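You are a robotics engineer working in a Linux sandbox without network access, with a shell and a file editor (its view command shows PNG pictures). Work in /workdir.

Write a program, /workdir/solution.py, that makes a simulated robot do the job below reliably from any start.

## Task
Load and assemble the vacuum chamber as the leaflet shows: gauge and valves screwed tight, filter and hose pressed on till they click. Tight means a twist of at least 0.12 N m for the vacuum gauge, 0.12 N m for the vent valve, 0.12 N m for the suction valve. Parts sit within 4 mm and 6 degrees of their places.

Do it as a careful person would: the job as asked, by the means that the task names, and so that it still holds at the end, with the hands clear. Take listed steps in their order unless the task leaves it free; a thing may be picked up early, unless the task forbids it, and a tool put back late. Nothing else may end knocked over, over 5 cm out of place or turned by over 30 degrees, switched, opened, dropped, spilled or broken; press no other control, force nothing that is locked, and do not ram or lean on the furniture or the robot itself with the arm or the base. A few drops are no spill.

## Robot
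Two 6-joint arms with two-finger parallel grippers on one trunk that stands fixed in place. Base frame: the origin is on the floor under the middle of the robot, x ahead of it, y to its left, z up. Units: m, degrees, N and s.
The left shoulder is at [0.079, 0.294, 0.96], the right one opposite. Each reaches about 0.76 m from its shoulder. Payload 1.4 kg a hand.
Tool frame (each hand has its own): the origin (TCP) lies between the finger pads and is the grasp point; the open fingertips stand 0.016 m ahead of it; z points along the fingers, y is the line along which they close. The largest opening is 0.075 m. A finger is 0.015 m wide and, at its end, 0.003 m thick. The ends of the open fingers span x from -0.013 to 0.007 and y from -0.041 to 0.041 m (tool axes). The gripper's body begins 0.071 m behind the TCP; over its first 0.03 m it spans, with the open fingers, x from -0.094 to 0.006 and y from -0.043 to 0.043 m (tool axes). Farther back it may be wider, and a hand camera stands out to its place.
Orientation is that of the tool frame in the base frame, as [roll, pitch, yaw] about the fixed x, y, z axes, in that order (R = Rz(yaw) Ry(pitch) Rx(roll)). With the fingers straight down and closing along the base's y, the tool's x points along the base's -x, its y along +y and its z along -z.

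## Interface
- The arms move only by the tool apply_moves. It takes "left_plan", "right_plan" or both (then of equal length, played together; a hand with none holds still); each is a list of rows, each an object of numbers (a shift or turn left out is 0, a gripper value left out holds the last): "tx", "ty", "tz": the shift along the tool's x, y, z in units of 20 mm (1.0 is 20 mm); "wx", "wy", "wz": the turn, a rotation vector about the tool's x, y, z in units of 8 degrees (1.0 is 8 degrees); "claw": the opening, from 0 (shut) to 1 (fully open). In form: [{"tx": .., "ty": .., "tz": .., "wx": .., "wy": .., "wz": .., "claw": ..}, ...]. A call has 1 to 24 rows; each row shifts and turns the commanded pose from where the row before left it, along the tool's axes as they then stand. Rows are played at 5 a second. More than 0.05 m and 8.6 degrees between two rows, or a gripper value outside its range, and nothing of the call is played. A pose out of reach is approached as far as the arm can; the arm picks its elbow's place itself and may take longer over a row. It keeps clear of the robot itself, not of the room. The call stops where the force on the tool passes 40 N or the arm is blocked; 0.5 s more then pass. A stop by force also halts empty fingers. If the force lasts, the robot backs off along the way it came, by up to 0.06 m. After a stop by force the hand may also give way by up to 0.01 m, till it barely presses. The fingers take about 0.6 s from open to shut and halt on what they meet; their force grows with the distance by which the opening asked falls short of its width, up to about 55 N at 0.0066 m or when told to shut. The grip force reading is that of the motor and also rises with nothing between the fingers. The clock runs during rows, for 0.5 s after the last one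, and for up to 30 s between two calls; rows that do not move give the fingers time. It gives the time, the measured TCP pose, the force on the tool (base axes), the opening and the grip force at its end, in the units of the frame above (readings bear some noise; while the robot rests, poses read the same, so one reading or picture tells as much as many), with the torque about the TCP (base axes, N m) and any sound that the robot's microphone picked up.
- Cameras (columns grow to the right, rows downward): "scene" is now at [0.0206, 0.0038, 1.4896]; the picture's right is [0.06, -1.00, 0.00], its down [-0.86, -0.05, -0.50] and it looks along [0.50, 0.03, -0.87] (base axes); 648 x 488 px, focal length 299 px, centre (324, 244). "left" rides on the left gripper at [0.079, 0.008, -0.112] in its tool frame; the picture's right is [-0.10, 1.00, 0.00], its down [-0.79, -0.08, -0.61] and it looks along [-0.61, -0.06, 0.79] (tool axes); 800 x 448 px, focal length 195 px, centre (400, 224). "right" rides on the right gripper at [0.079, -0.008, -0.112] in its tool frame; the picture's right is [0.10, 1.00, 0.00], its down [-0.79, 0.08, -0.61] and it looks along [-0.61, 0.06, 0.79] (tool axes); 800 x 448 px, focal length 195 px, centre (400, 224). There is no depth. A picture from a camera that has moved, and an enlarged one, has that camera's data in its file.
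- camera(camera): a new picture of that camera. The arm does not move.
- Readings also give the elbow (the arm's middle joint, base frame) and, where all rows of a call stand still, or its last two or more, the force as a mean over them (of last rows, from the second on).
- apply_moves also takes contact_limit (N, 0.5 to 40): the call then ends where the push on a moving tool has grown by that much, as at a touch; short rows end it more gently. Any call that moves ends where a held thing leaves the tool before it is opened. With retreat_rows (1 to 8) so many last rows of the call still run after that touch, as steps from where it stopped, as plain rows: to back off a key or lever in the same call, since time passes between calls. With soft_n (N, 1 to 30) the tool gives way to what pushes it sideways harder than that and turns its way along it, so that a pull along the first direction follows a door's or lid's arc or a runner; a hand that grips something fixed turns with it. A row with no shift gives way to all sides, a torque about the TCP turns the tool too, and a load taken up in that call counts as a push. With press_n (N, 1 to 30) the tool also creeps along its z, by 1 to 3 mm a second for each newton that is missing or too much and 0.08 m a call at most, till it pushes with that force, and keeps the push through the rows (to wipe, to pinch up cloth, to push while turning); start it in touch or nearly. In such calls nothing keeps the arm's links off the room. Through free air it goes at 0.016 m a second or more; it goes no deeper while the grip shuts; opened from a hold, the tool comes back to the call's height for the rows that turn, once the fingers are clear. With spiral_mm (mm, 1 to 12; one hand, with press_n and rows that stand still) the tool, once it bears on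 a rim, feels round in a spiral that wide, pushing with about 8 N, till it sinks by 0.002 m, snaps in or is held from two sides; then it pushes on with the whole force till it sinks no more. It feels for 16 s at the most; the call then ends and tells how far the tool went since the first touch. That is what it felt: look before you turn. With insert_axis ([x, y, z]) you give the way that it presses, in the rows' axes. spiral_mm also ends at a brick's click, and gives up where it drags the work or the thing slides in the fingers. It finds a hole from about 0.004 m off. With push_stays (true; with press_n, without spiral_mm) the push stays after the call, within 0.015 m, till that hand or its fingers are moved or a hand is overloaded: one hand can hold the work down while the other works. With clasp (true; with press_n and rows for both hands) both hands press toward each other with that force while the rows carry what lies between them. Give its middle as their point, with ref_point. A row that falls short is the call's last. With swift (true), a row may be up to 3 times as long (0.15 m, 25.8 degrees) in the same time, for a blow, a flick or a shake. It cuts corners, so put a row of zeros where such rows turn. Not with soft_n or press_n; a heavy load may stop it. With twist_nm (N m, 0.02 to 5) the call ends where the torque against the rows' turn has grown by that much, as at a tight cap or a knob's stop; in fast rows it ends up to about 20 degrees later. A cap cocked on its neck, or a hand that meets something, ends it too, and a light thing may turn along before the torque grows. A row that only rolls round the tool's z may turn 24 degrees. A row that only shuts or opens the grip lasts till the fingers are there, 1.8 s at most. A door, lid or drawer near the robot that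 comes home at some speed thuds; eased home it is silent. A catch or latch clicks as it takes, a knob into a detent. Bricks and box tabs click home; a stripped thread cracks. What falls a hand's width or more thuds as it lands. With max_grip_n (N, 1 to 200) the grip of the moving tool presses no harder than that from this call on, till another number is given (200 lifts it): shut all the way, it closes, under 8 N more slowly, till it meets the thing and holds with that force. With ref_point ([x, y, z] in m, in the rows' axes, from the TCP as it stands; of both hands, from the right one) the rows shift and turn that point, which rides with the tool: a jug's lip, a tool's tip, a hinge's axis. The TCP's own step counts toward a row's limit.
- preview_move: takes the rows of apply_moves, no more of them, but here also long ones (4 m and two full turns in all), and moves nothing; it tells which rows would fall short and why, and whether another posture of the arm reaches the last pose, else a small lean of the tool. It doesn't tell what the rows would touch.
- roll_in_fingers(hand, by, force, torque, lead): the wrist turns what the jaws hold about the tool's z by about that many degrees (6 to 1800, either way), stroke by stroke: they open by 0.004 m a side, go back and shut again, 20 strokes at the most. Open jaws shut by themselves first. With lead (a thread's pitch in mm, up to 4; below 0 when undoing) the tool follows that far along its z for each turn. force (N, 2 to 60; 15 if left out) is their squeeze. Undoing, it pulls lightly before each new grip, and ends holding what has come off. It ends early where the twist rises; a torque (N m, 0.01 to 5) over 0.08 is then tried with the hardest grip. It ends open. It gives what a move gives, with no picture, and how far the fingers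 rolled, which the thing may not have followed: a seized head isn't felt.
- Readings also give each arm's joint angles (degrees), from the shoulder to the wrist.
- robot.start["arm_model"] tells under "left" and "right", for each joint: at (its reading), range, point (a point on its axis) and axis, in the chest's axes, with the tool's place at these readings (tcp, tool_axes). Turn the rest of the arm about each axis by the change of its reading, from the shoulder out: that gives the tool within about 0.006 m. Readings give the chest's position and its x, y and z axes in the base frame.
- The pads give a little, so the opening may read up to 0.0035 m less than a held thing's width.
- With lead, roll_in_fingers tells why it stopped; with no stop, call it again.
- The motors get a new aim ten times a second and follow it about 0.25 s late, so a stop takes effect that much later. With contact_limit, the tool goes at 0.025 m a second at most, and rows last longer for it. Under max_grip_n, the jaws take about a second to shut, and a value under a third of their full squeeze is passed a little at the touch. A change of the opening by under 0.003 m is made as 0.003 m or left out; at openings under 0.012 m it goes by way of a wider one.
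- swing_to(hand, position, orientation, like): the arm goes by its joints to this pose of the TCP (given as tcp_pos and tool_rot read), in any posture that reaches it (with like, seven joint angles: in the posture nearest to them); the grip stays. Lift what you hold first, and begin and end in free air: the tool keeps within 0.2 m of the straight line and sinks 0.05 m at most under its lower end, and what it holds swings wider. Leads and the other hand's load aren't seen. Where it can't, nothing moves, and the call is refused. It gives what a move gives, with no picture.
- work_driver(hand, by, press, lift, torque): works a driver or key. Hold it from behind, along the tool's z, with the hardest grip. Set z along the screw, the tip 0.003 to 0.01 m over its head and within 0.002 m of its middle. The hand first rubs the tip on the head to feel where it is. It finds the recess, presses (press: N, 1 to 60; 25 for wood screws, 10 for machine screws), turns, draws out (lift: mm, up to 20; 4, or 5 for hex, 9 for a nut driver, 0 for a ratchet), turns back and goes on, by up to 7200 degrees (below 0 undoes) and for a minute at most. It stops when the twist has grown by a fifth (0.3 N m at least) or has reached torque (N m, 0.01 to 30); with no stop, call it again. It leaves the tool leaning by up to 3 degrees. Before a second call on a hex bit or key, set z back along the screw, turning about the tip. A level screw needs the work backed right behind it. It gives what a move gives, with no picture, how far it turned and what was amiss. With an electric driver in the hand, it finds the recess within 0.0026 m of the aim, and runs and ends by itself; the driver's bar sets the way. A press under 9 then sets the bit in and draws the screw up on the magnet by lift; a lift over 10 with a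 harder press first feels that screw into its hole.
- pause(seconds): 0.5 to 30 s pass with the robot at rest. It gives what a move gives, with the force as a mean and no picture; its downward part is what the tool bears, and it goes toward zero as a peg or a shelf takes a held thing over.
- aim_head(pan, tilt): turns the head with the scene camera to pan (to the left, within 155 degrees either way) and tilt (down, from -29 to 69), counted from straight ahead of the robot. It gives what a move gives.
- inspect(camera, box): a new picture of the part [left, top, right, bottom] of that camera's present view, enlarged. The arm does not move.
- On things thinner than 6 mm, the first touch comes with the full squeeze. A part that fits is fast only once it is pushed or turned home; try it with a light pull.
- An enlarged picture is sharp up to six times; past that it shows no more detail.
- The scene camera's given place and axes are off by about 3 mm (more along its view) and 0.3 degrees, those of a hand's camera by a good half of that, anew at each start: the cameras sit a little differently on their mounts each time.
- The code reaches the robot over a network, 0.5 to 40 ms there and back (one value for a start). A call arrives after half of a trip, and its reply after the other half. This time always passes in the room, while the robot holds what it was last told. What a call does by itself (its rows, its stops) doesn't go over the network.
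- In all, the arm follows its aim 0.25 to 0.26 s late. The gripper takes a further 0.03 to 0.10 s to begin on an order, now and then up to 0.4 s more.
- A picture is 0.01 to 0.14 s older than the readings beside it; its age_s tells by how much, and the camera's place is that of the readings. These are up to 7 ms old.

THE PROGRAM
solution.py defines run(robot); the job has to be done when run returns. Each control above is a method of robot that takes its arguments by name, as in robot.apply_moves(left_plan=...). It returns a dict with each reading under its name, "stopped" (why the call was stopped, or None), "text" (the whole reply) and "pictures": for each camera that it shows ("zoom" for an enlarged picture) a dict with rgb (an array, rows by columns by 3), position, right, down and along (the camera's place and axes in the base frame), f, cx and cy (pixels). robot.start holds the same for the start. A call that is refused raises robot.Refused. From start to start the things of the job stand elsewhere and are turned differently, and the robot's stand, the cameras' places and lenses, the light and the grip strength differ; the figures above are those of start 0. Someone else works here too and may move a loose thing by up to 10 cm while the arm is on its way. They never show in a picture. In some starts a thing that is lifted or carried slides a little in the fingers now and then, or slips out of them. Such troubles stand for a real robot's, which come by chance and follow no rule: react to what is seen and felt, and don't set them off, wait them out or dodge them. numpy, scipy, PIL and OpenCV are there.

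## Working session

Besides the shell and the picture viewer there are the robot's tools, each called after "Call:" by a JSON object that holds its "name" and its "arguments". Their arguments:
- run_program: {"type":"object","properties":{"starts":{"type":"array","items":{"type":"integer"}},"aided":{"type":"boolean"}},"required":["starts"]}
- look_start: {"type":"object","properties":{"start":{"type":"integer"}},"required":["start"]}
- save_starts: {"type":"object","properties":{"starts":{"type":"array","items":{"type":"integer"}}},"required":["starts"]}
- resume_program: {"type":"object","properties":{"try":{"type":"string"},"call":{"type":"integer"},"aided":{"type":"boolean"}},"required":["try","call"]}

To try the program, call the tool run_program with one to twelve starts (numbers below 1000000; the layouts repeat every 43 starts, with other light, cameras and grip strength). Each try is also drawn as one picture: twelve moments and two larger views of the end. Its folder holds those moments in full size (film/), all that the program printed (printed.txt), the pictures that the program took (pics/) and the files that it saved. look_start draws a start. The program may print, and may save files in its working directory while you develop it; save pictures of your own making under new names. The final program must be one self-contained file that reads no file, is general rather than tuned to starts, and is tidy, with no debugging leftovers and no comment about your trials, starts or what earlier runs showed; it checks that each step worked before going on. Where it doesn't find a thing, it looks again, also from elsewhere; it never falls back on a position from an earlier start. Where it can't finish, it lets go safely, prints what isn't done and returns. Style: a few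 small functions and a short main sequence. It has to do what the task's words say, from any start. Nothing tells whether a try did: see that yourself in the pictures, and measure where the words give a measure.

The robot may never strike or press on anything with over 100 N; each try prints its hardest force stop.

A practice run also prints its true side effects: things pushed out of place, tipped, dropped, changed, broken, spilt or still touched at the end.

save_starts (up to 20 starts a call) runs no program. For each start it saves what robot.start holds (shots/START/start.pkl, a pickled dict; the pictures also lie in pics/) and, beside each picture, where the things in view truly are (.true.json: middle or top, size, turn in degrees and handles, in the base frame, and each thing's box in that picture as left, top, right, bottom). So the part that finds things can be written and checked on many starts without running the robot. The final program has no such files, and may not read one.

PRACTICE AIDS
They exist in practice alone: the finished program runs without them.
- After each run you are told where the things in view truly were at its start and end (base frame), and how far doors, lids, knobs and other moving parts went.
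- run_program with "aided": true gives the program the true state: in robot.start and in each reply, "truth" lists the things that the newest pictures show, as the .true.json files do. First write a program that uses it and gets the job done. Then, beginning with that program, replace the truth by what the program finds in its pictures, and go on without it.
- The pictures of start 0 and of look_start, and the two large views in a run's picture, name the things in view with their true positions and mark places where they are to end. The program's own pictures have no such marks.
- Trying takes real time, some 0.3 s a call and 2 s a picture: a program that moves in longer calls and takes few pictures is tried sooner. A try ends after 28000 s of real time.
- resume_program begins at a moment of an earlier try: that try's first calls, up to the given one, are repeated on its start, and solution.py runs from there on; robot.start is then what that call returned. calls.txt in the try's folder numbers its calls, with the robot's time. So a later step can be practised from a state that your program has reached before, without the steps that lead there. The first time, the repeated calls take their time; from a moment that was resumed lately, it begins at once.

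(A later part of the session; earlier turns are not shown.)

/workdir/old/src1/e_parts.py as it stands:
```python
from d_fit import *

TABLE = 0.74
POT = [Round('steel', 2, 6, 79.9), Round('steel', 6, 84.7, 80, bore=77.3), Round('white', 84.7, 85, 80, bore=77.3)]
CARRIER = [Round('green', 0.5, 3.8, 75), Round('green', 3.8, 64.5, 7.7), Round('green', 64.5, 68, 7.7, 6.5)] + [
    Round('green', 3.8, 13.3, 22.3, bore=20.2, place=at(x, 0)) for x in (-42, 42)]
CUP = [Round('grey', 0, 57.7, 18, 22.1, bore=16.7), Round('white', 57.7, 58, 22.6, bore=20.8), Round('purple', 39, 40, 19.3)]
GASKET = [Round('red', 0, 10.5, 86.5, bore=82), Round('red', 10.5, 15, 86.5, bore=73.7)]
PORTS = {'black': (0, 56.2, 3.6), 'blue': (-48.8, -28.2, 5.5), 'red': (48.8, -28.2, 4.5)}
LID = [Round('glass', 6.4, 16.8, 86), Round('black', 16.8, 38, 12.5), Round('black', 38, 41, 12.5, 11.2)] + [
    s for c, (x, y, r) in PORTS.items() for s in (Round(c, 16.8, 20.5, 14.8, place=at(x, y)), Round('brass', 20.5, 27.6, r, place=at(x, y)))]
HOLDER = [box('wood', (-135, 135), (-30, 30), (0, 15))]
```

```bash
cd /workdir && cat src/e_parts.py src/f_arm.py
```

```text
# ---------------------------------------------------------------- the parts (measures in millimetres, z up from the foot)

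TABLE = 0.74
PORTS = {'black': (0, 56, 3.6), 'blue': (-48.5, -28, 5.3), 'red': (48.5, -28, 4.3)}
SIDEWAYS = frame(turn([0, 1, 0], 90))
LEVEL = (-15, 0, 15, 30)
ANY_PITCH = range(-180, 180, 10)


class Part(Body):
    """A thing on the bench.

    marks: patches to find it by, each (colour, height, inner radius, outer radius, how far from its middle)
    holds: where to pinch it, each (distance from the axis, height, width)
    rests: the tilts at which it may lie; spins: the turns about its axis that can be told apart
    spare: a piece that the fingers must keep off; base: the part that it has been mounted on
    """

    def __init__(self, name, solids, marks, holds=(), squeeze=45, rests=(0,), spins=(0,), spare=None):
        super().__init__(None, solids)
        self.name, self.marks, self.holds, self.squeeze = name, marks, holds, squeeze
        self.rests, self.spins, self.spare, self.base = rests, spins, spare, None
        self.level, self.colours = rests == (0,), sorted({solid.colour for solid in solids} - {'grey'})
        self.skin = np.vstack([solid.skin(0.015) for solid in solids])

    def pinched(self, pose, width):
        """Whether fingers at this pose in the part's frame would shut on the piece that has to be spared."""
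        return self.spare is not None and self.spare.distance(carry(pose, gripper(round(width))[1])).min() < 0.002

    def absorb(self, fitting):
        """Makes a fitting that is fast on this part a piece of it."""
        self.shape(self.solids + [solid.moved(inv(self.T) @ fitting.T) for solid in fitting.solids])
        fitting.T, fitting.base = None, self


def valve(name, colour, nut):
    solids = [hexagon('brass', 0, 10.6, nut), Round(colour, (10.6, 15.3), nut / 2 + 0.1), hexagon('brass', 15.3, 40.7, 21.1, 30),
              Round('grey', (40.7, 51.2), 3.55), Round('grey', (51.2, 53.8), (3.55, 2.5)), box(colour, (11.4, 14.2), (-4.1, 4.1), (17.4, 38.7))]
    return Part(name, solids, [('brass', 12, 0, 11, 12)], [(0, 30, 24)], rests=(91, 0, 65, 115), spins=range(0, 360, 15))


def cup(name):
    solids = [Round('grey', (1.4, 6), 18.8), Round('grey', (6, 57), (18.3, 22), (17, 20.9)), Round('grey', (57, 57.8), 23.25, 20.9),
              Round('white', (57.8, 58), 23.25, 20.9), Round('purple', (40.3, 40.4), 19.7)]
    return Part(name, solids, [('purple', 40, 0, 17, 12)], [(0, 50, 43)], squeeze=10)


def kit():
    pot = [Round('grey', (5.5, 6), 80), Round('grey', (6, 83.8), 80, 76.9), Round('grey', (83.8, 85), (80, 78.5), 76.9)]
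    carrier = [Round('green', (1.5, 3.8), 75.1), Round('green', (3.8, 65.8), 7.7), Round('green', (65.8, 68), (7.7, 6))]
    carrier += [Round('green', (3.8, 13), 22, 20.2, at(x, 0)) for x in (-42.1, 42.1)]
    gasket = [Round('red', (0, 10.5), 86.6, 82), Round('red', (10.5, 14), 86.6, 73.9), Round('red', (14, 15), 86.6, (73.9, 74.7))]
    lid = [Round('glass', (6, 17), (85.8, 85.3)), Round('black', (17, 39.5), 12), Round('black', (39.5, 41), (12, 10.8))]
    for colour, (x, y, stud) in PORTS.items():
        lid += [Round(colour, (17, 20.7), 14.8, place=at(x, y)), Round('brass', (20.7, 27.8), stud, place=at(x, y))]
    gauge = [hexagon('brass', 0, 11, 20.1), hexagon('brass', 11, 19, 16.4), Round('brass', (19, 30.1), 6.7), Round('black', (30.1, 46.2), 23.95),
             Round('black', (46.2, 47.7), (23.95, 22.3)), Round('white', (47.7, 48), 22.25)]
    air_filter = [Round('black', (0, 12.7), 8.8, bore=3.8), Round('tan', (12.7, 29.1), 8.8), Round('tan', (29.1, 33.6), (8.8, 6.1))]
    barb = at(0, 0, 21.5) @ SIDEWAYS
    coupler = [Round('grey', (0, 13.1), 11, bore=4.4), Round('blue', (13.1, 29.3), 11), Round('blue', (29.3, 32.5), (11, 9)),
               Round('brass', (10, 17), 3.8, place=barb), Round('blue', (17, 26), 3.9, place=barb)]
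    holder = [box('wood', (-135, 135), (-30, 30), (0, 15))]
    pump = [Round('blue', (-74, 18), 44, place=at(0, 0, 58) @ SIDEWAYS), box('grey', (18, 70), (-38, 38), (10, 100)),
            box('black', (-62, 74), (-45, 45), (0, 10)), box('black', (-55, 50), (-7, 7), (122, 137))]
    leaflet = [box('white', (-210, 210), (0, 4), (0, 297)).moved(frame(turn([1, 0, 0], -27)))]
    return [Part('carrier', carrier, [('green', 4, 0, 70, 15)], [(0, 57, 15.4)], squeeze=55, spins=range(0, 180, 6)),
            Part('gasket', gasket, [('red', 12, 73, 88, 12)], [(80, 10, 13)], squeeze=25),
            Part('lid', lid, [('blue', 20, 6, 15, 70), ('red', 20, 6, 15, 70)], [(0, 29, 25)], squeeze=55, spins=range(0, 360, 6)),
            Part('pot', pot, [('edge', 85, 76, 82, 0)]), cup('first cup'), cup('second cup'),
            Part('holder', holder, [('wood', 15, 0, 28, 130)], spins=range(0, 180, 3)),
            Part('pump', pump, [('blue', 70, 0, 38, 60)], spins=range(0, 360, 10)),
            Part('leaflet', leaflet, [('white', 80, 0, 80, 200)], spins=range(-130, -49, 4)),
            Part('gauge', gauge, [('white', 48, 0, 20, 14), ('brass', 15, 0, 9, 26), ('black', 20, 0, 20, 20)], [(0, 38, 48)],
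                 rests=(0, 68, 180, 153), spins=range(0, 60, 15)),
            valve('suction valve', 'blue', 20.3), valve('vent valve', 'red', 19.7),
            Part('filter', air_filter, [('tan', 9, 0, 9, 10), ('black', 9, 0, 7, 16)], [(0, 20, 17.6), (0, 15, 17.6)], rests=(92, 0, 65, 115)),
            Part('coupler', coupler, [('blue', 12, 0, 10, 12)], [(0, z, 22) for z in (22, 10, 6)], rests=(90, 0), spins=range(0, 360, 15),
                 spare=Round('blue', (10, 45), 4.5, place=barb))]
# ---------------------------------------------------------------- the arms

FINGER = [[(6, 0, 16), (6, 3, 16), (-8, 0, 16), (-8, 3, 16), (6, 0, -40), (6, 17, -40), (-67, 0, -40), (-67, 17, -40)],
          [(6, 0, -40), (6, 17, -40), (-67, 0, -40), (-67, 17, -40), (-96, 0, -53), (-96, 22, -53),
           (6, 0, -64), (6, 24, -64), (-96, 0, -64), (-96, 24, -64)]]
PALM = [box('black', (-94, 6), (-45, 45), (-101, -60)), box('black', (-78, -10), (-34, 34), (-170, -101)),
        box('black', (58, 98), (-26, 26), (-140, -96)), box('black', (-10, 70), (-18, 18), (-155, -125))]
LINK_RADIUS = 0.045
SAG = np.array([0, 0, 2.0, 4.8, 5.3, 0])
FRICTION = np.array([0.2, 0.72, -0.5, 0.35, 0.35, 0.28])
LAG = np.array([0, 0.5, 0.1, -0.3, 0, 0])
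HOME = np.array([0, 30, 80, 70, 90, 0.0])
ERROR_SPREAD = np.r_[0.6, 0.6, 0.6, 4, 4, 4, [0.005] * 3, spread(0.25, 0.25, 1.5, 2)]


@lru_cache(None)
def gripper(opening):
    """Solids of the hand at this opening (mm), and points on them."""
    fingers = [Solid('black', (np.array(piece) + [0, opening / 2, 0]) * [1, side, 1] / 1000) for side in (1, -1) for piece in FINGER]
    spacings = [0.006, 0.012, 0.006, 0.012] + [0.018] * len(PALM)
    return fingers + PALM, np.vstack([solid.skin(s) for solid, s in zip(fingers + PALM, spacings)])


def sag(hand, q):
    """Degrees by which the hand's weight bends each joint."""
    T, points, axes = chain(hand, q)
    return SAG * (np.cross(carry(T, [-0.03, 0, -0.11]) - points, -UP) * axes).sum(1)


class Arm:
    """One arm. Its poses are true ones: the readings, corrected by the errors that its camera has shown."""

    def __init__(self, robot, hand):
        self.robot, self.hand, self.load = robot, hand, None
        self.note(robot.start)
        self.aim, self.lag = self.read, LAG.copy()
        self.wide = Picture.of(robot.start['pictures'][hand])
        self.mount = inv(self.read) @ self.wide.camera.T
        self.set_errors(np.zeros(15))

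    def note(self, reply):
        get = lambda name: reply[f'{self.hand}_{name}']
        self.read = frame(Rotation.from_euler('xyz', get('tool_rot'), degrees=True).as_matrix(), get('tcp_pos'))
        self.q = mirrored(self.hand, np.delete(get('joint angles'), 2))
        self.width, self.force, self.reply = get('width'), np.array(get('wrist_force')), reply

    def set_errors(self, errors):
        """Offsets of the six joints, a shift of the whole arm, and a twist of the camera on its mount."""
        self.errors, self.offsets = errors, errors[:6]
        self.shift = errors[6:9] + (chain(self.hand, HOME)[0] - chain(self.hand, HOME + errors[:6])[0])[:3, 3]
        self.eye = self.mount @ frame(rot(errors[9:12]), errors[12:])

    def pose(self, q):
        return shifted(chain(self.hand, q + self.offsets + sag(self.hand, q))[0], self.shift)

    def posture(self, T):
        """The joint readings that put the tool truly at T, or None."""
        q = solve_arm(self.hand, shifted(T, -self.shift))
        return None if q is None else q - self.offsets - sag(self.hand, q)

    def corrected(self, q, read):
        return self.pose(q) @ inv(chain(self.hand, q)[0]) @ read

    @property
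    def tool(self):
        return self.corrected(self.q, self.read)

    def bodies(self):
        """The hand and the links, as they block a camera's view."""
        joints = chain(self.hand, self.q)[1]
        links = [Body(frame(align(UP, b - a), a), [Round('white', (-40, 1000 * length(b - a) + 30), 1000 * LINK_RADIUS)])
                 for a, b in zip(joints[1:4], joints[2:5])]
        return [Body(self.tool, gripper(round(self.width * 1000))[0]), *links]

    def look(self, points=None):
        """A picture of the hand's camera, enlarged on these points if any are given."""
        self.wide.camera.T = self.tool @ self.eye
        if points is None:
            picture = Picture.of(self.robot.camera(camera=self.hand)['pictures'][self.hand])
        else:
            picture = Picture.of(self.robot.inspect(camera=self.hand, box=self.wide.box_around(points))['pictures']['zoom'])
        picture.camera = Body(self.wide.camera.T)
        return picture

    def play(self, aims, step=0.045, opening=None, **options):
        """Takes the aim through these poses (as they are read); tells why it was stopped, if it was."""
        poses = [self.aim]
        for T in aims:
            distance, degrees = gap(poses[-1], T)
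            n, start = max(1, int(np.ceil(max(distance / step, degrees / 8.3)))), poses[-1]
            poses += [blend(start, T, k / n) for k in range(1, n + 1)]
        claw = {} if opening is None else {'claw': float(np.clip(opening / 0.075, 0, 1))}
        for k in range(0, len(poses) - 1, 24):
            part = poses[k:k + 25]
            moves = [inv(a) @ b for a, b in zip(part, part[1:])]
            values = [np.r_[m[:3, 3] / 0.02, np.degrees(rotvec(m[:3, :3])) / 8].round(5).tolist() for m in moves]
            rows = [dict(zip(('tx', 'ty', 'tz', 'wx', 'wy', 'wz'), v), **claw) for v in values]
            self.note(self.robot.apply_moves(**{self.hand + '_plan': rows}, **options))
            stopped = self.reply['stopped'] or ('out of reach' if 'out of reach' in self.reply['text'] else None)
            if stopped or 'press_n' in options:
                self.aim = self.read
                return stopped
            self.aim = part[-1]

    def aim_for(self, T, wiggle=0.0):
        q = self.posture(T)
        if joint_room(q) < 0:
            raise Trouble(f'a pose is out of the {self.hand} arm\'s reach')
        return chain(self.hand, np.clip(q + self.lag + wiggle * FRICTION, *JOINT_RANGE.T))[0]

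    def line(self, goal, step=0.02, **options):
        """Goes straight to the true pose goal."""
        return self.play([self.aim_for(goal)], step, **options)

    def creep(self, goal, tolerance=0.001, point=(0, 0, 0), rise=0.015):
        """Comes down onto the goal again and again, learning the joints' lag, till this point of the tool is in its place."""
        top = next((T for T in (shifted(goal, share * rise * UP) for share in (1, 0.6, 0.3)) if joint_room(self.posture(T)) > 0), goal)
        for k in range(6):
            wiggle = [self.aim_for(top, size * (-1) ** n) for n, size in enumerate(np.linspace(3, 0.6, 8))]
            if self.play([self.aim_for(top), *wiggle, *(self.aim_for(blend(top, goal, t / 5)) for t in range(6))]):
                raise Trouble(f'the {self.hand} hand met something')
            miss = carry(self.tool, point) - carry(goal, point)
            if length(miss * [1, 1, 0.4]) < tolerance * (1 + 0.15 * k):
                return
            self.lag += (self.posture(goal) - self.posture(self.tool)) * (0.6 if k else 1)

    def grip(self, opening, squeeze=200):
        self.play([self.aim] * 2, opening=opening, max_grip_n=squeeze)
```

```bash
cd /workdir && cat src/g_plan.py src/h_find.py
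```

```text
# ---------------------------------------------------------------- the workplace, and ways through it

HOVER = 0.04
PARKED = np.array([65, 0, 100, 65, 90, 0.0])


class Bench:
    """The robot, and what it knows of its workplace."""

    def __init__(self, robot):
        self.robot, self.scene = robot, None
        self.arms = [Arm(robot, hand) for hand in SIDE]
        self.parts = {part.name: part for part in kit()}
        self.table = Body(frame(p=TABLE * UP), [box('grey', (150, 1000), (-900, 900), (-100, 0))])
        self.trunk = Body(np.eye(4), [box('grey', (-300, 165), (-425, 425), (850, 900)), box('black', (-100, 50), (-60, 60), (900, 1500))])
        self.clutter = {}

    def known(self, *without):
        return [part for part in self.parts.values() if part.T is not None and part not in without]

    def obstacles(self, *without):
        return [self.table, self.trunk, *self.clutter.values(), *self.known(*without)]

    def blockers(self):
        return [*self.known(), *(body for arm in self.arms for body in arm.bodies())]

    def glance(self, points):
        """A picture of the head's camera, enlarged on these points."""
        picture = Picture.of(self.robot.inspect(camera='scene', box=self.scene.box_around(points))['pictures']['zoom'])
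        picture.camera = Body(self.scene.camera.T)
        return picture


def clearance(points, radii, obstacles, least=0.04):
    """The least gap between these balls and the obstacles, if it is under least."""
    for body in obstacles:
        near = np.linalg.norm(points - body.middle, axis=1) - radii < body.radius + least
        if near.any():
            least = min(least, (body.distance(points[near]) - radii[near]).min())
    return least


def arm_balls(arm, q, T, opening):
    """Balls that stand for the forearm, the wrist and the hand; the fingertips may come nearer to things than the rest."""
    joints, points = chain(arm.hand, q)[1], gripper(round(opening * 1000))[1]
    links = np.vstack([np.linspace(joints[2], joints[3], 7), np.linspace(joints[3], joints[4], 3)])
    radii = np.interp(points[:, 2], [-0.1, -0.04, 0.01], [0.008, 0.003, -0.002])
    return np.vstack([links, carry(T, points)]), np.r_[np.full(len(links), LINK_RADIUS), radii]


def strain(arm, T):
    """How near the arm comes to its limits at the pose T and over it; infinite if it can't get there."""
    postures = [arm.posture(T), arm.posture(shifted(T, HOVER * UP))]
    room = min(map(joint_room, postures))
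    return np.inf if room < 3 else max(0, 1 - room / 15) + max(0, 1 - postures[1][2] / 45) + (angle(T[:3, 2], -UP) / 70) ** 2


def crowding(arm, T, opening, obstacles):
    """How near the arm comes to things at the pose T; infinite if it would touch them."""
    q = arm.posture(T)
    free = 0 if q is None else clearance(*arm_balls(arm, q, T, opening), obstacles, 0.008)
    return np.inf if free < 0.0025 else 1 - free / 0.008


class Grasp:
    """A way to hold a part: the tool's pose in the part's frame, and how wide the fingers come and go."""

    def __init__(self, arm, part, pose, width, opening, cost):
        self.arm, self.part, self.pose, self.width, self.opening, self.cost = arm, part, pose, width, opening, cost


def grasps(bench, part, arms, wanted=lambda T: True):
    """The ways to take a part as it lies, the best first."""
    found, obstacles = [], bench.obstacles()
    lowest = part.hull[:, 2].min()
    sunk = TABLE - lowest if lowest < TABLE + 0.005 else 0
    level = bearing(part.T[2, :3]) if abs(part.axis[2]) < 0.98 else 0
    for spin, pitch, (out, height, width) in product(range(0, 360, 15), LEVEL if part.level else ANY_PITCH, part.holds):
        deep = spun(np.eye(4), level + spin) @ tool_down([0, out / 1000, height / 1000], 0, pitch)
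        T = shifted(part.T, sunk * UP) @ deep
        if angle(T[:3, 2], -UP) > 56 or abs(T[2, 1]) > 0.3 or not wanted(T):
            continue
        for arm in arms:
            effort = strain(arm, T) + 2 * abs(T[2, 1])
            for back, extra in product((0, 4, 7, 9, 10.5, 12), (24, 12)) if effort < np.inf else ():
                pose, opening = deep @ at(0, 0, -back), min(width + extra, 75) / 1000
                if carry(T, np.array([[6, 0, 16 - back], [-8, 0, 16 - back]]) / 1000)[:, 2].min() < TABLE + 0.0007:
                    continue
                cost = effort + back / 10 + 0.3 * (extra < 20) + crowding(arm, T @ at(0, 0, -back), opening, obstacles)
                if cost < np.inf and not part.pinched(pose, width):
                    found.append(Grasp(arm, part, pose, width / 1000, opening, cost))
                    break
    return sorted(found, key=lambda grasp: grasp.cost)


def best_move(bench, options, goals):
    """The grasp and the goal (one of these poses of the part) that go best together, or None."""
    best, least = None, np.inf
    for grasp in options:
        obstacles = bench.obstacles(grasp.part)
        efforts = [(grasp.cost + strain(grasp.arm, goal @ grasp.pose) + extra, goal) for goal, extra in goals if grasp.cost < least]
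        for effort, goal in sorted(efforts, key=lambda pair: pair[0]):
            if effort < least:
                cost = effort + crowding(grasp.arm, goal @ grasp.pose, grasp.width + 0.009, obstacles)
                best, least = ((grasp, goal), cost) if cost < least else (best, least)
    return best


def lifted(arm, T, height, upright):
    """A posture with the tool at that height, drawn in and leaning out as far as that needs."""
    outward = unit(flat(T[:3, 3] - shoulder(arm.hand)))
    for k in range(25):
        R = turn(np.cross(outward, UP), 0 if upright else 2.5 * k) @ T[:3, :3]
        q = arm.posture(frame(R, flat(T[:3, 3]) + height * UP - outward * k * (0.006 if upright else 0.002)))
        if joint_room(q) > 1.5:
            return q


def route(arm, stations, upright):
    """Postures, a row apart, on the way through these; a load that has to stay upright is kept so."""
    path = []
    for a, b in zip(stations, stations[1:]):
        distance, degrees = gap(arm.pose(a), arm.pose(b))
        n = int(max(distance / 0.036, degrees / 7.5, np.abs(b - a).max() / 7.5)) + 1
        path += list(np.linspace(a, b, n + 1)[1:])
    if upright:
        poses = [arm.pose(q) for q in path]
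        path = [arm.posture(frame(align((T @ arm.held)[:3, 2], UP) @ T[:3, :3], T[:3, 3])) for T in poses]
    return path if min(map(joint_room, path)) > 0.5 else None


def way_free(arm, q, opening, obstacles):
    T = arm.pose(q)
    points, radii = arm_balls(arm, q, T, opening)
    if arm.load:
        points, radii = np.vstack([points, carry(T @ arm.held, arm.load.skin)]), np.r_[radii, np.zeros(len(arm.load.skin))]
    return clearance(points, radii, obstacles)


def travel(bench, arm, goal, opening=None):
    """Takes the tool to the goal, over whatever stands in the way."""
    start, end = arm.posture(arm.tool), arm.posture(goal)
    if start is None or joint_room(end) < 0.5:
        raise Trouble(f'a pose is out of the {arm.hand} arm\'s reach')
    obstacles, wide = bench.obstacles(arm.load), max(arm.width, opening or 0)
    upright = bool(arm.load) and arm.load.level
    ends = [(arm.pose(q)[:3, 3], way_free(arm, q, wide, obstacles)) for q in (start, end)]
    best, shortfall = None, np.inf
    for rise in (None, 0, 0.03, 0.06, 0.09, 0.12, 0.16, 0.2):
        over = [] if rise is None else [lifted(arm, T, max(p[2] for p, _ in ends) + rise, upright) for T in (arm.tool, goal)]
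        path = None if any(q is None for q in over) else route(arm, [start, *over, end], upright)
        if path:
            needs = [min(0.03, *(free + 0.25 * length(arm.pose(q)[:3, 3] - p) - 0.004 for p, free in ends)) for q in path]
            lack = max(need - way_free(arm, q, wide, obstacles) for q, need in zip(path, needs))
            best, shortfall = (path, lack) if lack < shortfall else (best, shortfall)
        if shortfall <= 0:
            break
    if shortfall > 0.02:
        raise Trouble(f'the {arm.hand} arm finds no free way')
    stopped = arm.play([chain(arm.hand, q)[0] for q in best], opening=opening)
    if stopped:
        raise Trouble(f'the {arm.hand} arm was stopped: {stopped}')


def park(bench, *arms):
    for arm in arms or bench.arms:
        goal = arm.pose(PARKED * [SIDE[arm.hand], 1, 1, 1, 1, 1])
        if gap(arm.tool, goal)[0] > 0.03:
            travel(bench, arm, goal)
# ---------------------------------------------------------------- finding the parts

CELL = 0.002


def likeness(picture, pixels):
    """For each colour, how much each of a grid of pixels looks like it (0 to 1)."""
    seen, maps = picture.inside(pixels, 1), picture.sample(pixels) - picture.cast
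    grey = seen & (np.abs(maps[..., 1:]) < 0.12).all(-1)
    maps[..., 0] = np.clip(maps[..., 0] - np.median(maps[grey, 0] if grey.any() else maps[..., 0]), -0.65, 0.75)
    like = {name: np.exp(-0.5 * (((maps - mean) / width) ** 2).sum(-1)) for name, (mean, width) in COLOURS.items() if width}
    like['edge'] = np.tanh(8 * np.hypot(*np.gradient(maps[..., 0])))
    return {name: np.float32(values * seen) for name, values in like.items()}


def square(middle, pitch, half):
    return middle + pitch * np.stack(np.meshgrid(*[np.arange(-half, half + 1)] * 2), -1)


@lru_cache(8)
def plan_view(picture, z):
    """The points of a grid over the bench at that height, and how much each looks like each colour."""
    points = np.stack(np.meshgrid(np.arange(0.12, 0.86, CELL), np.arange(-0.64, 0.74, CELL), [z], indexing='ij'), -1)[:, :, 0]
    small = picture.reduced(picture.on_level(picture.size / 2, z), 1.6 / CELL)
    return points, likeness(small, small.project(points))


def patches(picture, mark, floor, count):
    """Where the picture shows patches like this mark, the clearest first."""
    colour, height, inner, outer, _ = mark
    points, like = plan_view(picture, floor + height / 1000)
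    n = int((outer + 12) / 1000 / CELL)
    r = np.hypot(*np.mgrid[-n:n + 1, -n:n + 1]) * CELL * 1000
    within, around = (r >= inner) & (r <= outer), (r > outer + 3) & (r < outer + 12)
    response = cv2.filter2D(like[colour], -1, within / within.sum() - 0.5 * around / around.sum(), borderType=cv2.BORDER_CONSTANT)
    peaks = (response == ndimage.maximum_filter(response, min(n, 20) - 2)) & (response > max(0.08, 0.3 * response.max()))
    return points[peaks][np.argsort(-response[peaks])[:count]]


def trace(picture, part, T, grid):
    """For each colour of the part, which pixels of the grid would show it."""
    colours = Body(T, part.solids).hit(picture.camera.p, picture.rays(grid.reshape(-1, 2)))[1].reshape(*grid.shape[:2], 3)
    return {c: np.float32((colours == COLOURS[c][0]).all(-1)) for c in part.colours}


def paint(picture, part, T, grid):
    """A quicker trace for parts without hollows."""
    labels, eye = np.full(grid.shape[:2], 99, np.uint8), carry(inv(T), picture.camera.p)
    for solid in part.solids if part.level else sorted(part.solids, key=lambda s: -length(s.corners.mean(0) - eye)):
        cells = (picture.project(carry(T, solid.corners)) - grid[0, 0]) / (grid[1, 1] - grid[0, 0])
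        cv2.fillConvexPoly(labels, cv2.convexHull(np.int32(cells * 16)), list(COLOURS).index(solid.colour), shift=4)
    return {c: np.float32(labels == list(COLOURS).index(c)) for c in part.colours}


def match(picture, part, centre, turns, reach):
    """The pose within reach of centre, in one of these orientations, in which the part's colours match best."""
    cell = part.radius / 24
    picture = picture.reduced(centre, 2 / cell)
    middle, pitch, slack = picture.project(centre), cell * picture.scale(centre), int(reach / cell)
    like, grid = likeness(picture, square(middle, pitch, 30 + slack)), square(middle, pitch, 30)
    best = -np.inf, None
    for R in turns:
        masks = (trace if len(turns) == 1 else paint)(picture, part, frame(R, centre - R @ part.pivot), grid)
        _, score, _, place = cv2.minMaxLoc(sum(cv2.matchTemplate(like[c] - 0.25, mask, cv2.TM_CCORR) for c, mask in masks.items()))
        if score > best[0]:
            best = score, frame(R, picture.on_level(middle + pitch * (np.array(place) - slack), centre[2]) - R @ part.pivot)
    return best[1]


def colour_share(picture, part):
    """How well the part's colours are seen where they should be (0 to 1); small patches count nearly as much as large ones."""
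    picture = picture.reduced(part.middle, 60 / part.radius)
    grid = square(picture.project(part.middle), part.radius / 30 * picture.scale(part.middle), 45)
    like, masks = likeness(picture, grid), trace(picture, part, part.T, grid)
    shares = [(np.log(0.05 + like[c][mask > 0].mean()), mask.sum() ** 0.3) for c, mask in masks.items() if mask.sum() > 12]
    return float(np.exp(sum(s * w for s, w in shares) / sum(w for _, w in shares))) if shares else 0.5


def resting_turns(part):
    """The orientations in which a part may lie."""
    if part.level:
        return [turn(UP, spin) for spin in part.spins]
    return [turn(UP, yaw) @ turn([0, 1, 0], tilt) @ turn(UP, spin)
            for tilt in part.rests for yaw in (range(0, 360, 15) if tilt % 180 else [0]) for spin in part.spins[::6]]


def spin_to_fit(picture, part, blockers=(), within=180):
    """Turns a part about its axis to where its edges agree best with the picture."""
    start, small = part.T, picture.reduced(part.middle, 60 / part.radius)

    def score(spin):
        part.T = spun(start, spin)
        return Outline(small, part, blockers).agreement()
    part.T = spun(start, max([s for s in part.spins if abs(wrap(s, len(part.spins) * part.spins.step)) <= within], key=score))


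def put_down(picture, part, supports):
    """Slides a part along the line of sight till it rests on one of the supports."""
    sight = part.middle - picture.camera.p
    step, start = sight * 0.001 / sight[2], part.T
    above = part.hull[:, 2].min() - TABLE - part.corners[:, 2].min()
    for k in range(130 if supports else 0, -1, -1):
        part.T = shifted(start, step * (k - 1000 * above))
        if clearance(carry(part.T, part.skin), np.zeros(len(part.skin)), supports, 0) < -0.002:
            return


def doubt_of(part, sideways=5, height=3):
    return spread(0.5 if part.level else 12, 12 if len(part.spins) > 1 or not part.level else 0, sideways, height)


def try_at(picture, part, point, reach, floor):
    """Fits a part to the picture near this point; tells how well it fits."""
    centre = flat(point) + (floor + part.pivot[2]) * UP if part.level else picture.on_level(picture.project(point), floor + 0.014)
    part.T = match(picture, part, centre, resting_turns(part), reach) if part.colours else frame(p=centre - part.pivot)
    if colour_share(picture, part) < 0.15:
        return 0.0
    fit([picture], [part], {part: doubt_of(part, 5, 2)}, reaches=(5, 2.5) if part.level else (3, 1.5))
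    if len(part.spins) > 1 and not part.level:
        spin_to_fit(picture, part)
    fit([picture], [part], {part: doubt_of(part, 3, 2)}, reaches=(1.5, 1))
    return (agreement(picture, part) * colour_share(picture, part)) ** 0.5


def sightings(picture, part, floor=TABLE):
    """The poses in which the picture may show a part, each with its score."""
    found = []
    for mark in part.marks:
        for point in patches(picture, mark, floor, 4 if part.level else 12):
            found.append((try_at(picture, part, point, mark[4] / 1000, floor), part.T))
    part.T = None
    return sorted(found, key=lambda pair: -pair[0])


def scan(bench):
    """A sharp picture of the bench, put together from enlarged pieces of the head's view."""
    wide = Picture.of(bench.robot.camera(camera='scene')['pictures']['scene'])
    size, rgb = wide.size // 4, cv2.resize(wide.rgb, None, fx=4, fy=4, interpolation=cv2.INTER_LINEAR)
    pixels = wide.project([(x, y, TABLE) for x in np.arange(0.18, 0.75, 0.04) for y in np.arange(-0.56, 0.66, 0.04)])
    for left, top in (np.unique(pixels[wide.inside(pixels)] // size, axis=0) * size).astype(int).tolist():
        right, bottom = (size + (left, top)).tolist()
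        piece = bench.robot.inspect(camera='scene', box=[left, top, right, bottom])['pictures']['zoom']['rgb']
        window = rgb[4 * top:4 * bottom, 4 * left:4 * right]
        window[:] = cv2.resize(piece, window.shape[1::-1]) * np.median(window, (0, 1)) / np.maximum(np.median(piece, (0, 1)), 1)
    return Picture(rgb, 4 * wide.f, 4 * wide.centre + 1.5, bench.head or wide.camera)


def wrist_guess(arm, picture, parts, blockers):
    """Offsets of the wrist's joints that bring the parts' outlines near to the picture's edges."""
    outlines = [Outline(picture, part, blockers) for part in parts]
    points, normals, contrast = [np.vstack(x)[::3] for x in zip(*((o.points(), o.normals(), unit(o.contrast)) for o in outlines))]
    coarse = picture.reduced(points.mean(0), picture.scale(points.mean(0)) / 3)

    def score(offsets):
        arm.set_errors(np.r_[0, 0, 0, offsets, np.zeros(9)])
        picture.camera.T = arm.tool @ arm.eye
        pixels = coarse.project(points)[None]
        return np.tanh(3 * ((coarse.sample(pixels + 0.6 * normals) - coarse.sample(pixels - 0.6 * normals))[0] * contrast).sum(1)).sum()
    score(max(product(np.arange(-6, 6.1, 1.2), repeat=3), key=score))


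def calibrate(bench, arm):
    """Learns the arm's errors from how its camera sees the large parts."""
    parts, sightings, side = [part for part in bench.known() if part.level], [], -SIDE[arm.hand]

    def misfit(errors):
        arm.set_errors(errors * ERROR_SPREAD)
        misses = [errors]
        for q, read, points, seen in sightings:
            local = carry(inv(arm.corrected(q, read) @ arm.eye), points)
            misses.append(np.cross(local, unit(seen)).ravel() / 0.001 * (6 / len(points)) ** 0.5)
        return np.concatenate(misses)

    for x, y, yaw, pitch in ((0.42, 0.14, 25, 15), (0.42, 0.1, 95, 5), (0.45, 0.08, 35, 40), (0.42, 0.16, -50, 5)):
        travel(bench, arm, tool_down([x, -side * y, TABLE + 0.18], side * yaw, pitch))
        picture, hand = arm.look(), arm.bodies()[:1]
        if not sightings:
            wrist_guess(arm, picture, parts, [*hand, *parts])
        fit([picture], parts, {picture.camera: spread(1, 1, 5, 5)}, arm.bodies()[:1], (10, 5, 2.5))
        outlines = [o for o in (Outline(picture, part, [*hand, *parts]) for part in parts) if o.agreement() > 0.4]
        if len(outlines) > 1:
            points = np.vstack([o.points()[::8] for o in outlines])
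            sightings.append((arm.q, arm.read, points, carry(inv(picture.camera.T), points)))
            misfit(least_squares(misfit, arm.errors / ERROR_SPREAD, diff_step=1e-3, x_scale=1.0).x)
    if len(sightings) < 2:
        raise Trouble(f'the {arm.hand} camera does not see the parts')
    park(bench, arm)
```

```bash
cd /workdir && cat src/i_job.py hooks.py build.py scans.py d1.py par.sh; ls runs; ls x*.py
```

```text
# ---------------------------------------------------------------- taking and placing

def inspect_part(bench, arm, part):
    """Measures a lying part with the hand's camera."""
    picture, blockers = arm.look(part.middle + (part.hull - part.middle) * (1 + 0.012 / part.radius)), bench.blockers()
    before = part.T
    fit([picture], [part], {part: doubt_of(part)}, blockers, (8, 4, 2))
    if len(part.spins) > 1 and part.rests != (0,):
        spin_to_fit(picture, part, blockers)
    fit([picture], [part], {part: doubt_of(part, 3)}, blockers, (2, 1, 0.5))
    if agreement(picture, part, blockers) < 0.35:
        part.T = before
        raise Trouble(f'the {part.name} is not where it was')


def hover_over(part, grasp):
    """The tool's pose over a grasp, with the fingertips clear of the part."""
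    T = part.T @ grasp.pose
    return shifted(T, UP * max(0.025, part.hull[:, 2].max() + 0.026 - T[2, 3]))


def take(bench, part, plan):
    """Picks a part up by the grasp that plan chooses from those on offer; gives the goal that goes with it."""
    grasp, goal = plan(grasps(bench, part, bench.arms))
    arm, over = grasp.arm, hover_over(part, grasp)
    park(bench, *(other for other in bench.arms if other is not arm))
    travel(bench, arm, shifted(over, 0.01 * UP), grasp.opening)
    inspect_part(bench, arm, part)
    grasp, goal = plan(grasps(bench, part, [arm], lambda T: gap(T, over)[1] < 10) or grasps(bench, part, [arm]))
    if gap(hover_over(part, grasp), over)[1] > 15:
        travel(bench, arm, shifted(hover_over(part, grasp), 0.01 * UP), grasp.opening)
        inspect_part(bench, arm, part)
    arm.creep(hover_over(part, grasp), 0.0015)
    arm.line(part.T @ grasp.pose, 0.005, opening=grasp.opening, contact_limit=12)
    arm.grip(0, part.squeeze)
    arm.load, arm.held = part, inv(arm.tool) @ part.T
    arm.line(shifted(arm.tool, HOVER * UP), 0.012)
    if abs(arm.width - grasp.width + 0.002) > 0.005:
        let_go(arm, grasp.opening)
        raise Trouble(f'the fingers missed the {part.name}')
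    return arm, goal


def let_go(arm, opening):
    if arm.load:
        arm.load.T, arm.load = arm.tool @ arm.held, None
    arm.grip(opening)
    arm.lag = LAG.copy()


def measure(bench, arm, bases):
    """Measures the part in the hand and the parts that it goes on."""
    part = arm.load
    part.T = arm.tool @ arm.held
    blockers = bench.blockers()
    close = arm.look(part.hull)
    fit([close], [part], {part: spread(5, 8 if len(part.spins) > 1 else 0, 3, 3)}, blockers, (6, 3, 1.5))
    if len(part.spins) > 1 and part.rests != (0,):
        spin_to_fit(close, part, blockers, 45)
    fit([close], [part], {part: spread(3, 5 if len(part.spins) > 1 else 0, 2, 2)}, blockers, (2, 1, 0.5))
    arm.held = inv(arm.tool) @ part.T
    wide = arm.look(np.vstack([base.hull for base in bases]))
    fit([wide], bases, {base: doubt_of(base, 3, 2) for base in bases}, blockers, (5, 2.5, 1.2))
    return agreement(close, part, blockers), agreement(wide, bases[0], blockers)


def line_up(bench, arm, bases, place, heights):
    """Brings the part in the hand exactly over its place, a function of the bases' poses."""
    travel(bench, arm, shifted(place(), heights[0] * UP) @ inv(arm.held))
    measure(bench, arm, bases)
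    for _ in range(3):
        arm.creep(shifted(place(), heights[1] * UP) @ inv(arm.held), 0.0008, arm.held[:3, 3])
        measure(bench, arm, bases)
        if length(flat(arm.load.p - place()[:3, 3])) < 0.001 and angle(arm.load.axis, UP) < 1.5:
            return


def seat(bench, part, bases, offset, heights, keyed=False):
    """Sets a part into its place, offset from the first of the bases."""
    def place(turned):
        return frame(turn(UP, bearing(turned[:3, 0])), carry(bases[0].T, offset[:3, 3]))
    goals = [(spun(bases[0].T @ offset, spin), 0) for spin in keyed or range(0, 360, 15)]
    arm, goal = take(bench, part, lambda options: best_move(bench, options, goals))
    line_up(bench, arm, bases, lambda: place(goal), heights)
    arm.line(shifted(place(goal), -0.002 * UP) @ inv(arm.held), 0.004)
    say(part.name, 'short by', mm((arm.tool @ arm.held)[:3, 3] - place(goal)[:3, 3]), arm.force)
    let_go(arm, arm.width + 0.011)
    arm.line(shifted(arm.tool, max(heights[0] - 0.02, 0.04) * UP), 0.015)
    part.T, part.base = place(goal), bases[0]
import sys, time, os, traceback; sys.path.insert(0,'/workdir/src')
import dev
LOG=None; R=None
def say(*a):
    global LOG
    if LOG is None: LOG=open('out.txt','a')
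    print('[%d]'%R.n,*a,file=LOG,flush=True)
def mm(v): return (np.asarray(v)*1000).round(1)
_agreement=agreement; _fit=fit
NF=[0]
def fit(pictures,bodies,doubts,blockers=(),reaches=(5,2.5,1.2,0.6)):
    before=[b.T for b in doubts]; O=_fit(pictures,bodies,doubts,blockers,reaches)
    if len(pictures)<3 and reaches[-1]<=2.5 and not (len(reaches)==3 and reaches[-1] in (2,1.5)):
      for p in pictures:
        os_=[Outline(p,b,[*blockers,*bodies]) for b in bodies]; NF[0]+=1
        name='f%03d_%03d_%s.jpg'%(R.n,NF[0],getattr(bodies[0],'name','x').replace(' ','_')); cv2.imwrite(name,dev.draw(p,os_,gain=min(2.5,110/np.median(p.rgb))),[1,80])
        say('   fit',name,[round(_agreement(p,b,[*blockers,*bodies]),2) for b in bodies],[(mm(b.p-T[:3,3]).tolist(),round(float(gap(b.T,T)[1]),1)) for b,T in zip(doubts,before)])
    return O
def traced(name):
    f=globals()[name]
    def g(*a,**k):
        t=time.process_time(); say('>',name,*[getattr(x,'name',getattr(x,'hand','')) for x in a if hasattr(x,'name') or hasattr(x,'hand')])
        try: return f(*a,**k)
        except Trouble as e: say('  TROUBLE in',name,e); raise
        finally:
            if time.process_time()-t>3: say('<',name,'cpu %.1f'%(time.process_time()-t))
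    globals()[name]=g
TRUE={'pot':'chamber pot','carrier':'cup carrier','first cup':'silicone cup','second cup':'silicone cup','gasket':'rim gasket','lid':'chamber lid','gauge':'vacuum gauge','filter':'air filter','coupler':'hose coupler','holder':'fittings holder'}
def truth(bench,name,fresh=True):
    T=bench.robot.camera(camera='scene')['truth'] if fresh or not hasattr(bench,'truths') else bench.truths; bench.truths=T
    L=[t for t in T if t['name']==TRUE.get(name,name)] or ([] if fresh or name!='holder' else [t for t in bench.robot.start['truth'] if t['name']==TRUE.get(name,name)])
    return L[name=='second cup'] if len(L)>(name=='second cup') else None
def hint(bench,part):
    t=truth(bench,part.name,False); return np.array(t['centre']),t['yaw']
Bench.hint=hint
def tell(bench,*names):
    truth(bench,'pot')
    for n in names:
        t=truth(bench,n,False); p=bench.parts[n]
        say('TRUTH',n,t and (t['centre'],t['yaw'],t['tilt']),'est',p.middle.round(4),round(bearing(p.T[:3,0])),round(angle(p.axis,UP)))
def start(robot):
    global R
    R=dev.Log(robot); return R

_measure=measure
def measure(bench,arm,bases):
    r=_measure(bench,arm,bases); T=R.last.get('truth') or []
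    near=lambda b:min([np.array(t['centre']) for t in T if t['name']==TRUE.get(b.name,b.name)] or [np.zeros(3)],key=lambda c:length(c-b.middle))
    a,b=arm.load,bases[0]; mid=lambda p:carry(p.T,[*p.pivot[:2],p.corners[:,2].max()/2])
    say('   MEASURED rel',mm(mid(a)-mid(b)),'error',mm(mid(a)-mid(b)-near(a)+near(b)),'tilt %.1f'%angle(a.axis,UP)); return r
import pickle
def save_state(bench,name='state.pkl'):
    pickle.dump(({n:p.T for n,p in bench.parts.items()},[a.errors for a in bench.arms],bench.scene.camera.T,{n:getattr(p.base,'name',None) for n,p in bench.parts.items()},
      [(a.aim,a.lag,a.mount,a.wide.f,a.wide.centre,a.load and a.load.name,getattr(a,'held',None)) for a in bench.arms]),open(name,'wb'))
def resumed(robot,path,name='state.pkl'):
    st=pickle.load(open('/workdir/runs/'+path+'/'+name,'rb')); first=dev.pics('/workdir/runs/'+path)[:3] if 0 else None
    r=start(robot); s0=pickle.load(open('/workdir/shots/%s/start.pkl'%path.split('start')[1],'rb'))
    now=r.pause(seconds=0.5); keep=r.start; r.start=s0; bench=Bench(r); r.start={**s0,**{k:v for k,v in keep.items() if k=='truth'}}
    for a,e in zip(bench.arms,st[1]): a.note(now); a.aim=a.read; a.set_errors(e)
    for n,T in st[0].items(): bench.parts[n].T=T
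    if len(st)>3:
        for n,b in st[3].items(): bench.parts[n].base=b and bench.parts[b]
        for a,x in zip(bench.arms,st[4]):
            a.aim,a.lag=x[:2]; a.load=x[5] and bench.parts[x[5]]; a.held=x[6]
    bench.scene=Picture.of(r.camera(camera='scene')['pictures']['scene']); bench.scene.camera.T=st[2]
    return bench
def txt(r): return ' | '.join(l for l in r['text'].split('\n') if not l.startswith(('left_','right_','chest','head','left joints','right joints')))
def tr(bench,name):
    t=truth(bench,name); return t and (t['centre'],t['yaw'],t['tilt'])
import sys,glob
core='\n\n'.join(open(f).read().rstrip('\n')+'\n' for f in sorted(glob.glob('/workdir/src/[a-z]_*.py')))
open('/workdir/core.py','w').write(core)
tail=''.join('\n\n'+open('/workdir/'+f).read() for f in sys.argv[1:])
open('/workdir/solution.py','w').write(core+tail)
import sys,pickle,glob,json; sys.path.insert(0,'/workdir/src')
import numpy as np,cv2
def scan(n):
    f=sorted(glob.glob('/workdir/runs/*_start%d/scan.pkl'%n))[-1]; wide,tiles,truth,_,arms=pickle.load(open(f,'rb'))
    rgb=np.vstack([np.hstack([t['rgb'][:486] for t in tiles[k:k+5]]) for k in (0,5,10)])
    return wide,dict(tiles[0],rgb=rgb),truth,arms
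ALL=sorted({int(f.split('start')[1].split('/')[0]) for f in glob.glob('/workdir/runs/*/scan.pkl')})
def truths(n):
    out={}
    for f in sorted(glob.glob('/workdir/shots/%d/pics/*.true.json'%n)):
        for t in json.load(open(f))['things']: out[(t['name'],tuple(t['centre']))]=t
    return list(out.values())
from scans import *; from core import *; import time,dev
TRUE={'pot':'chamber pot','carrier':'cup carrier','first cup':'silicone cup','second cup':'silicone cup','gasket':'rim gasket','lid':'chamber lid','gauge':'vacuum gauge','filter':'air filter','coupler':'hose coupler','holder':'fittings holder','pump':'vacuum pump'}
class Replay:
    def __init__(s,n):
        s.wide,s.big,_,s.arms=scan_(n); s.start=pickle.load(open('shots/%d/start.pkl'%n,'rb'))
        s.full=cv2.resize(s.wide['rgb'],None,fx=6,fy=6,interpolation=cv2.INTER_CUBIC).astype(np.float32)
        for i in range(3):
            for j in range(5):
                t=s.big['rgb'][486*i:486*i+486,648*j:648*j+648]; w=s.full[648+486*i:648+486*i+486,324+648*j:324+648*j+648]; w[:]=t*np.median(w,(0,1))/np.median(t,(0,1))
    def camera(s,camera): return {'pictures':{'scene':s.wide}}
    def aim_head(s,**k): pass
    def inspect(s,camera,box):
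        l,t,r,b=box; k=648/(r-l); rgb=cv2.resize(s.full[6*t:6*b,6*l:6*r],(648,488),interpolation=cv2.INTER_AREA).clip(0,255).astype(np.uint8)
        return {'pictures':{'zoom':dict(s.wide,rgb=rgb,f=s.wide['f']*k,cx=(324-l)*k,cy=(244-t)*k)}}
import scans; scan_=scans.scan
def setup(n):
    r=Replay(n); b=Bench(r); b.head=None
    for a,(q,read) in zip(b.arms,r.arms): a.q,a.read,a.aim=q,read,read
    return b
def dist(n,part,T):
    c=carry(T,part.pivot); L=[length(flat(c-t['centre'])) for t in truths(n) if t['name']==TRUE.get(part.name,part.name)]
    return round(1000*min(L)) if L else -1
if __name__=='__main__':
  for n in map(int,sys.argv[1:]):
    b=setup(n); pic=scan(b); out=[]; t0=time.time()
    for part in b.parts.values():
        if part.name=='second cup': continue
        S=sightings(pic,part); ok=[(s,T) for s,T in S if dist(n,part,T)<(25 if part.radius<0.1 else 60)]; bad=[(s,T) for s,T in S if dist(n,part,T)>=(25 if part.radius<0.1 else 60)]
        out.append('%s %s/%s'%(part.name[:4],'%.2f(%d)'%(ok[0][0],dist(n,part,ok[0][1])) if ok else '---','%.2f'%bad[0][0] if bad else '-'))
    print(n,'%.0fs'%(time.time()-t0),' '.join(out),flush=True)
export OMP_NUM_THREADS=1 OPENBLAS_NUM_THREADS=1; (python $1 0 1 2 3 5 6 7 > /tmp/a.txt 2>&1 &  python $1 9 10 11 12 15 16 18 > /tmp/b.txt 2>&1; wait); cat /tmp/a.txt /tmp/b.txt
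001_start0
003_start6
005_start0
006_start0
006_start23
006_start4
007_start4
008_start29
008_start4
009_start0
010_start4
011_start4
012_start4
013_start4
014_start4
015_start4
016_start4
017_start4
018_start4
019_start4
020_start4
021_start4
022_start4
023_start4
024_start0
024_start1
025_start10
025_start11
025_start12
025_start15
025_start16
025_start18
025_start2
025_start3
025_start5
025_start6
025_start7
025_start9
x1.py
x2.py
x3.py
x4.py
```

```bash
cd /workdir && cat old/src2/h_find.py | sed -n 1,220p | grep -n "def " ; sed -n '/def find/,/def wrist_guess/p' old/src2/h_find.py; cat src/dev.py; cat x1.py; cat x4.py
```

```text
3:def likeness(maps):
11:def paint(picture, part, T, origin, pitch, size):
20:def match(picture, part, centre, turns, reach):
39:def resting_turns(part):
46:def spin_to_fit(picture, part, blockers=(), within=180):
50:    def score(spin):
56:def put_down(picture, part, height):
62:def doubt_of(part, sideways=5, height=3):
67:def find(bench, part):
82:def survey(bench):
98:def wrist_guess(arm, picture, parts, blockers):
104:    def score(offsets):
112:def calibrate(bench, arm):
116:    def misfit(errors):
def find(bench, part):
    """Finds a part in the head's camera."""
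    centre, yaw = bench.hint(part)
    part.T = frame(turn(UP, yaw), centre - part.pivot)
    picture = bench.glance(centre + 0.7 * part.radius * np.array(list(product((-1, 1), repeat=3))))
    if part.rests != (0,):
        part.T = match(picture, part, centre, resting_turns(part), 0.01)[1]
        fit([picture], [part], {part: doubt_of(part)}, reaches=(3, 1.5))
        spin_to_fit(picture, part) if len(part.spins) > 1 else None
    else:
        part.T[2, 3] = TABLE
    fit([picture], [part], {part: doubt_of(part, 5, 2)}, bench.blockers())
    return picture


def survey(bench):
    """Finds everything on the bench."""
    bench.robot.aim_head(pan=0, tilt=60)
    bench.scene = Picture.of(bench.robot.camera(camera='scene')['pictures']['scene'])
    big = [part for part in bench.parts.values() if part.rests == (0,)]
    pictures = [find(bench, part) for part in big]
    for part, picture in zip(big, pictures):
        put_down(picture, part, TABLE + part.corners[:, 2].min())
        part.T, picture.camera = frame(turn(UP, bearing(part.T[:3, 0])), part.p), bench.scene.camera
    doubts = {bench.scene.camera: spread(0.3, 0.3, 3, 5), **{part: doubt_of(part, 5, 0) * [0, 0, 1, 1, 1, 0] for part in big}}
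    fit(pictures, big, doubts, reaches=(2.5, 1.2))
    for part in bench.parts.values():
        if part not in big:
            find(bench, part)


def wrist_guess(arm, picture, parts, blockers):
"""development helpers: logging proxy"""
import pickle, time, numpy as np
np.set_printoptions(precision=4,suppress=True,linewidth=170)
class Log:
    def __init__(self, robot):
        self._r=robot; self.start=robot.start; self.Refused=robot.Refused; self.n=0; self.npic=0
        self.f=open('log.pkl','wb'); self.tag=''
        self._dump('start',{},robot.start)
    def _dump(self,name,k,r):
        c={a:b for a,b in r.items() if a!='pictures'}
        c['pictures']={a:{x:y for x,y in b.items() if x!='rgb'} for a,b in r.get('pictures',{}).items()}
        pickle.dump(dict(n=self.n,call=name,args=k,reply=c,npic=self.npic,tag=self.tag,real=time.time()),self.f); self.f.flush()
    def __getattr__(self,name):
        fn=getattr(self._r,name)
        def call(**k):
            r=fn(**k); self.n+=1; self.last=r
            if r.get('pictures'): self.npic+=1
            self._dump(name,k,r); return r
        return call
def load(path):
    out=[]
    with open(path+'/log.pkl','rb') as f:
        while True:
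            try: out.append(pickle.load(f))
            except EOFError: return out
def pics(path):
    import cv2,glob
    files=sorted(glob.glob(path+'/pics/*.png'),key=lambda f:int(f.split('/')[-1].split('_')[0])); out=[]; last=None
    byk={}
    for f in files: byk.setdefault(f.split('_')[-1][:-4],[]).append(f)
    L=load(path)
    need={}
    for e in L:
        for c in e['reply']['pictures']: need[c]=need.get(c,0)+1
    for c in byk: byk[c]=byk[c][max(0,len(byk[c])-need.get(c,0)):]
    for e in L:
        if 'left_tcp_pos' in e['reply']: last=e['reply']
        for c,p in e['reply']['pictures'].items():
            if not byk.get(c): continue
            f=byk[c].pop(0)
            out.append(dict(p,rgb=cv2.imread(f)[:,:,::-1].copy(),n=e['n'],tag=e['tag'],cam=e['args'].get('camera',c),kind=c,state=last,file=f,truth=e['reply'].get('truth')))
    return out
def draw(pic,outlines,scale=1,gain=1.0):
    import cv2
    im=cv2.convertScaleAbs(cv2.resize(np.ascontiguousarray(pic.rgb[:,:,::-1]),None,fx=scale,fy=scale,interpolation=cv2.INTER_CUBIC),alpha=gain)
    for o in outlines:
        if o.picture is not pic or not len(o.local): continue
        off,cl=o.offsets(3)
        for (u,v),f,c in zip((o.pixels()+0.5)*scale-0.5,off,cl):
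            cv2.circle(im,(int(u*16),int(v*16)),14,(0,255,0) if abs(f)<1.3 and c>0.3 else (255,0,255),-1,cv2.LINE_AA,4)
    return im
def again(bench,part,f):
    for k in range(3):
        try: return f()
        except Trouble as e:
            say('RETRY',part.name,e)
            for a in bench.arms:
                if a.load:
                    a.load=None; a.grip(0.05)
            park(bench); truth(bench,'pot'); find(bench,part)
def run(robot):
    bench=Bench(start(robot)); P=bench.parts
    park(bench); survey(bench); tell(bench,*P)
    for arm in bench.arms:
        calibrate(bench,arm); say(arm.hand,arm.errors[:6].round(2),mm(arm.errors[6:9]),np.degrees(arm.errors[9:12]).round(2),mm(arm.errors[12:]))
    pot=P['pot']; P['carrier'].squeeze=55
    try:
        again(bench,P['carrier'],lambda:seat(bench,P['carrier'],[pot],at(0,0,6),(0.125,0.085),keyed=(0,180))); park(bench); tell(bench,'pot','carrier')
        for n,x in (('first cup',42),('second cup',-42)):
            c=P['carrier']; x=42 if (n=='first cup')==(c.T[1,0]*(P['first cup'].p[1]-P['second cup'].p[1])>0) else -42
            again(bench,P[n],lambda:seat(bench,P[n],[c,pot],at(x,0,3.8),(0.1,0.018))); park(bench); tell(bench,'pot','carrier',n)
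        again(bench,P['gasket'],lambda:seat(bench,P['gasket'],[pot],at(0,0,74.5),(0.055,0.016))); park(bench); tell(bench,'pot','gasket')
        again(bench,P['lid'],lambda:seat(bench,P['lid'],[P['gasket'],pot],at(0,0,9),(0.05,0.012),keyed=(bearing(pot.T[:3,0])-bearing(P['gasket'].T[:3,0]),))); park(bench); tell(bench,'pot','gasket','lid')
    except Exception: say(traceback.format_exc()); print(traceback.format_exc()[-600:])
    import pickle; pickle.dump(({n:p.T for n,p in P.items()},[a.errors for a in bench.arms],bench.scene.camera.T),open('state.pkl','wb'))
def run(robot):
    bench=Bench(robot); park(bench); robot.aim_head(pan=0,tilt=60)
    r=robot.camera(camera='scene'); wide=r['pictures']['scene']; tiles=[]
    for top in (108,189,270):
        for left in range(54,594,108):
            tiles.append(robot.inspect(camera='scene',box=[left,top,left+108,top+81])['pictures']['zoom'])
    print([(t['rgb'].shape,round(t['f'],1),round(t['cx'],1),round(t['cy'],1)) for t in tiles[:7:3]])
    import pickle; pickle.dump((wide,tiles,r.get('truth'),[a.reply for a in bench.arms][-1] and {k:v for k,v in bench.arms[-1].reply.items() if k!='pictures'},[(a.q,a.read) for a in bench.arms]),open('scan.pkl','wb'))
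```

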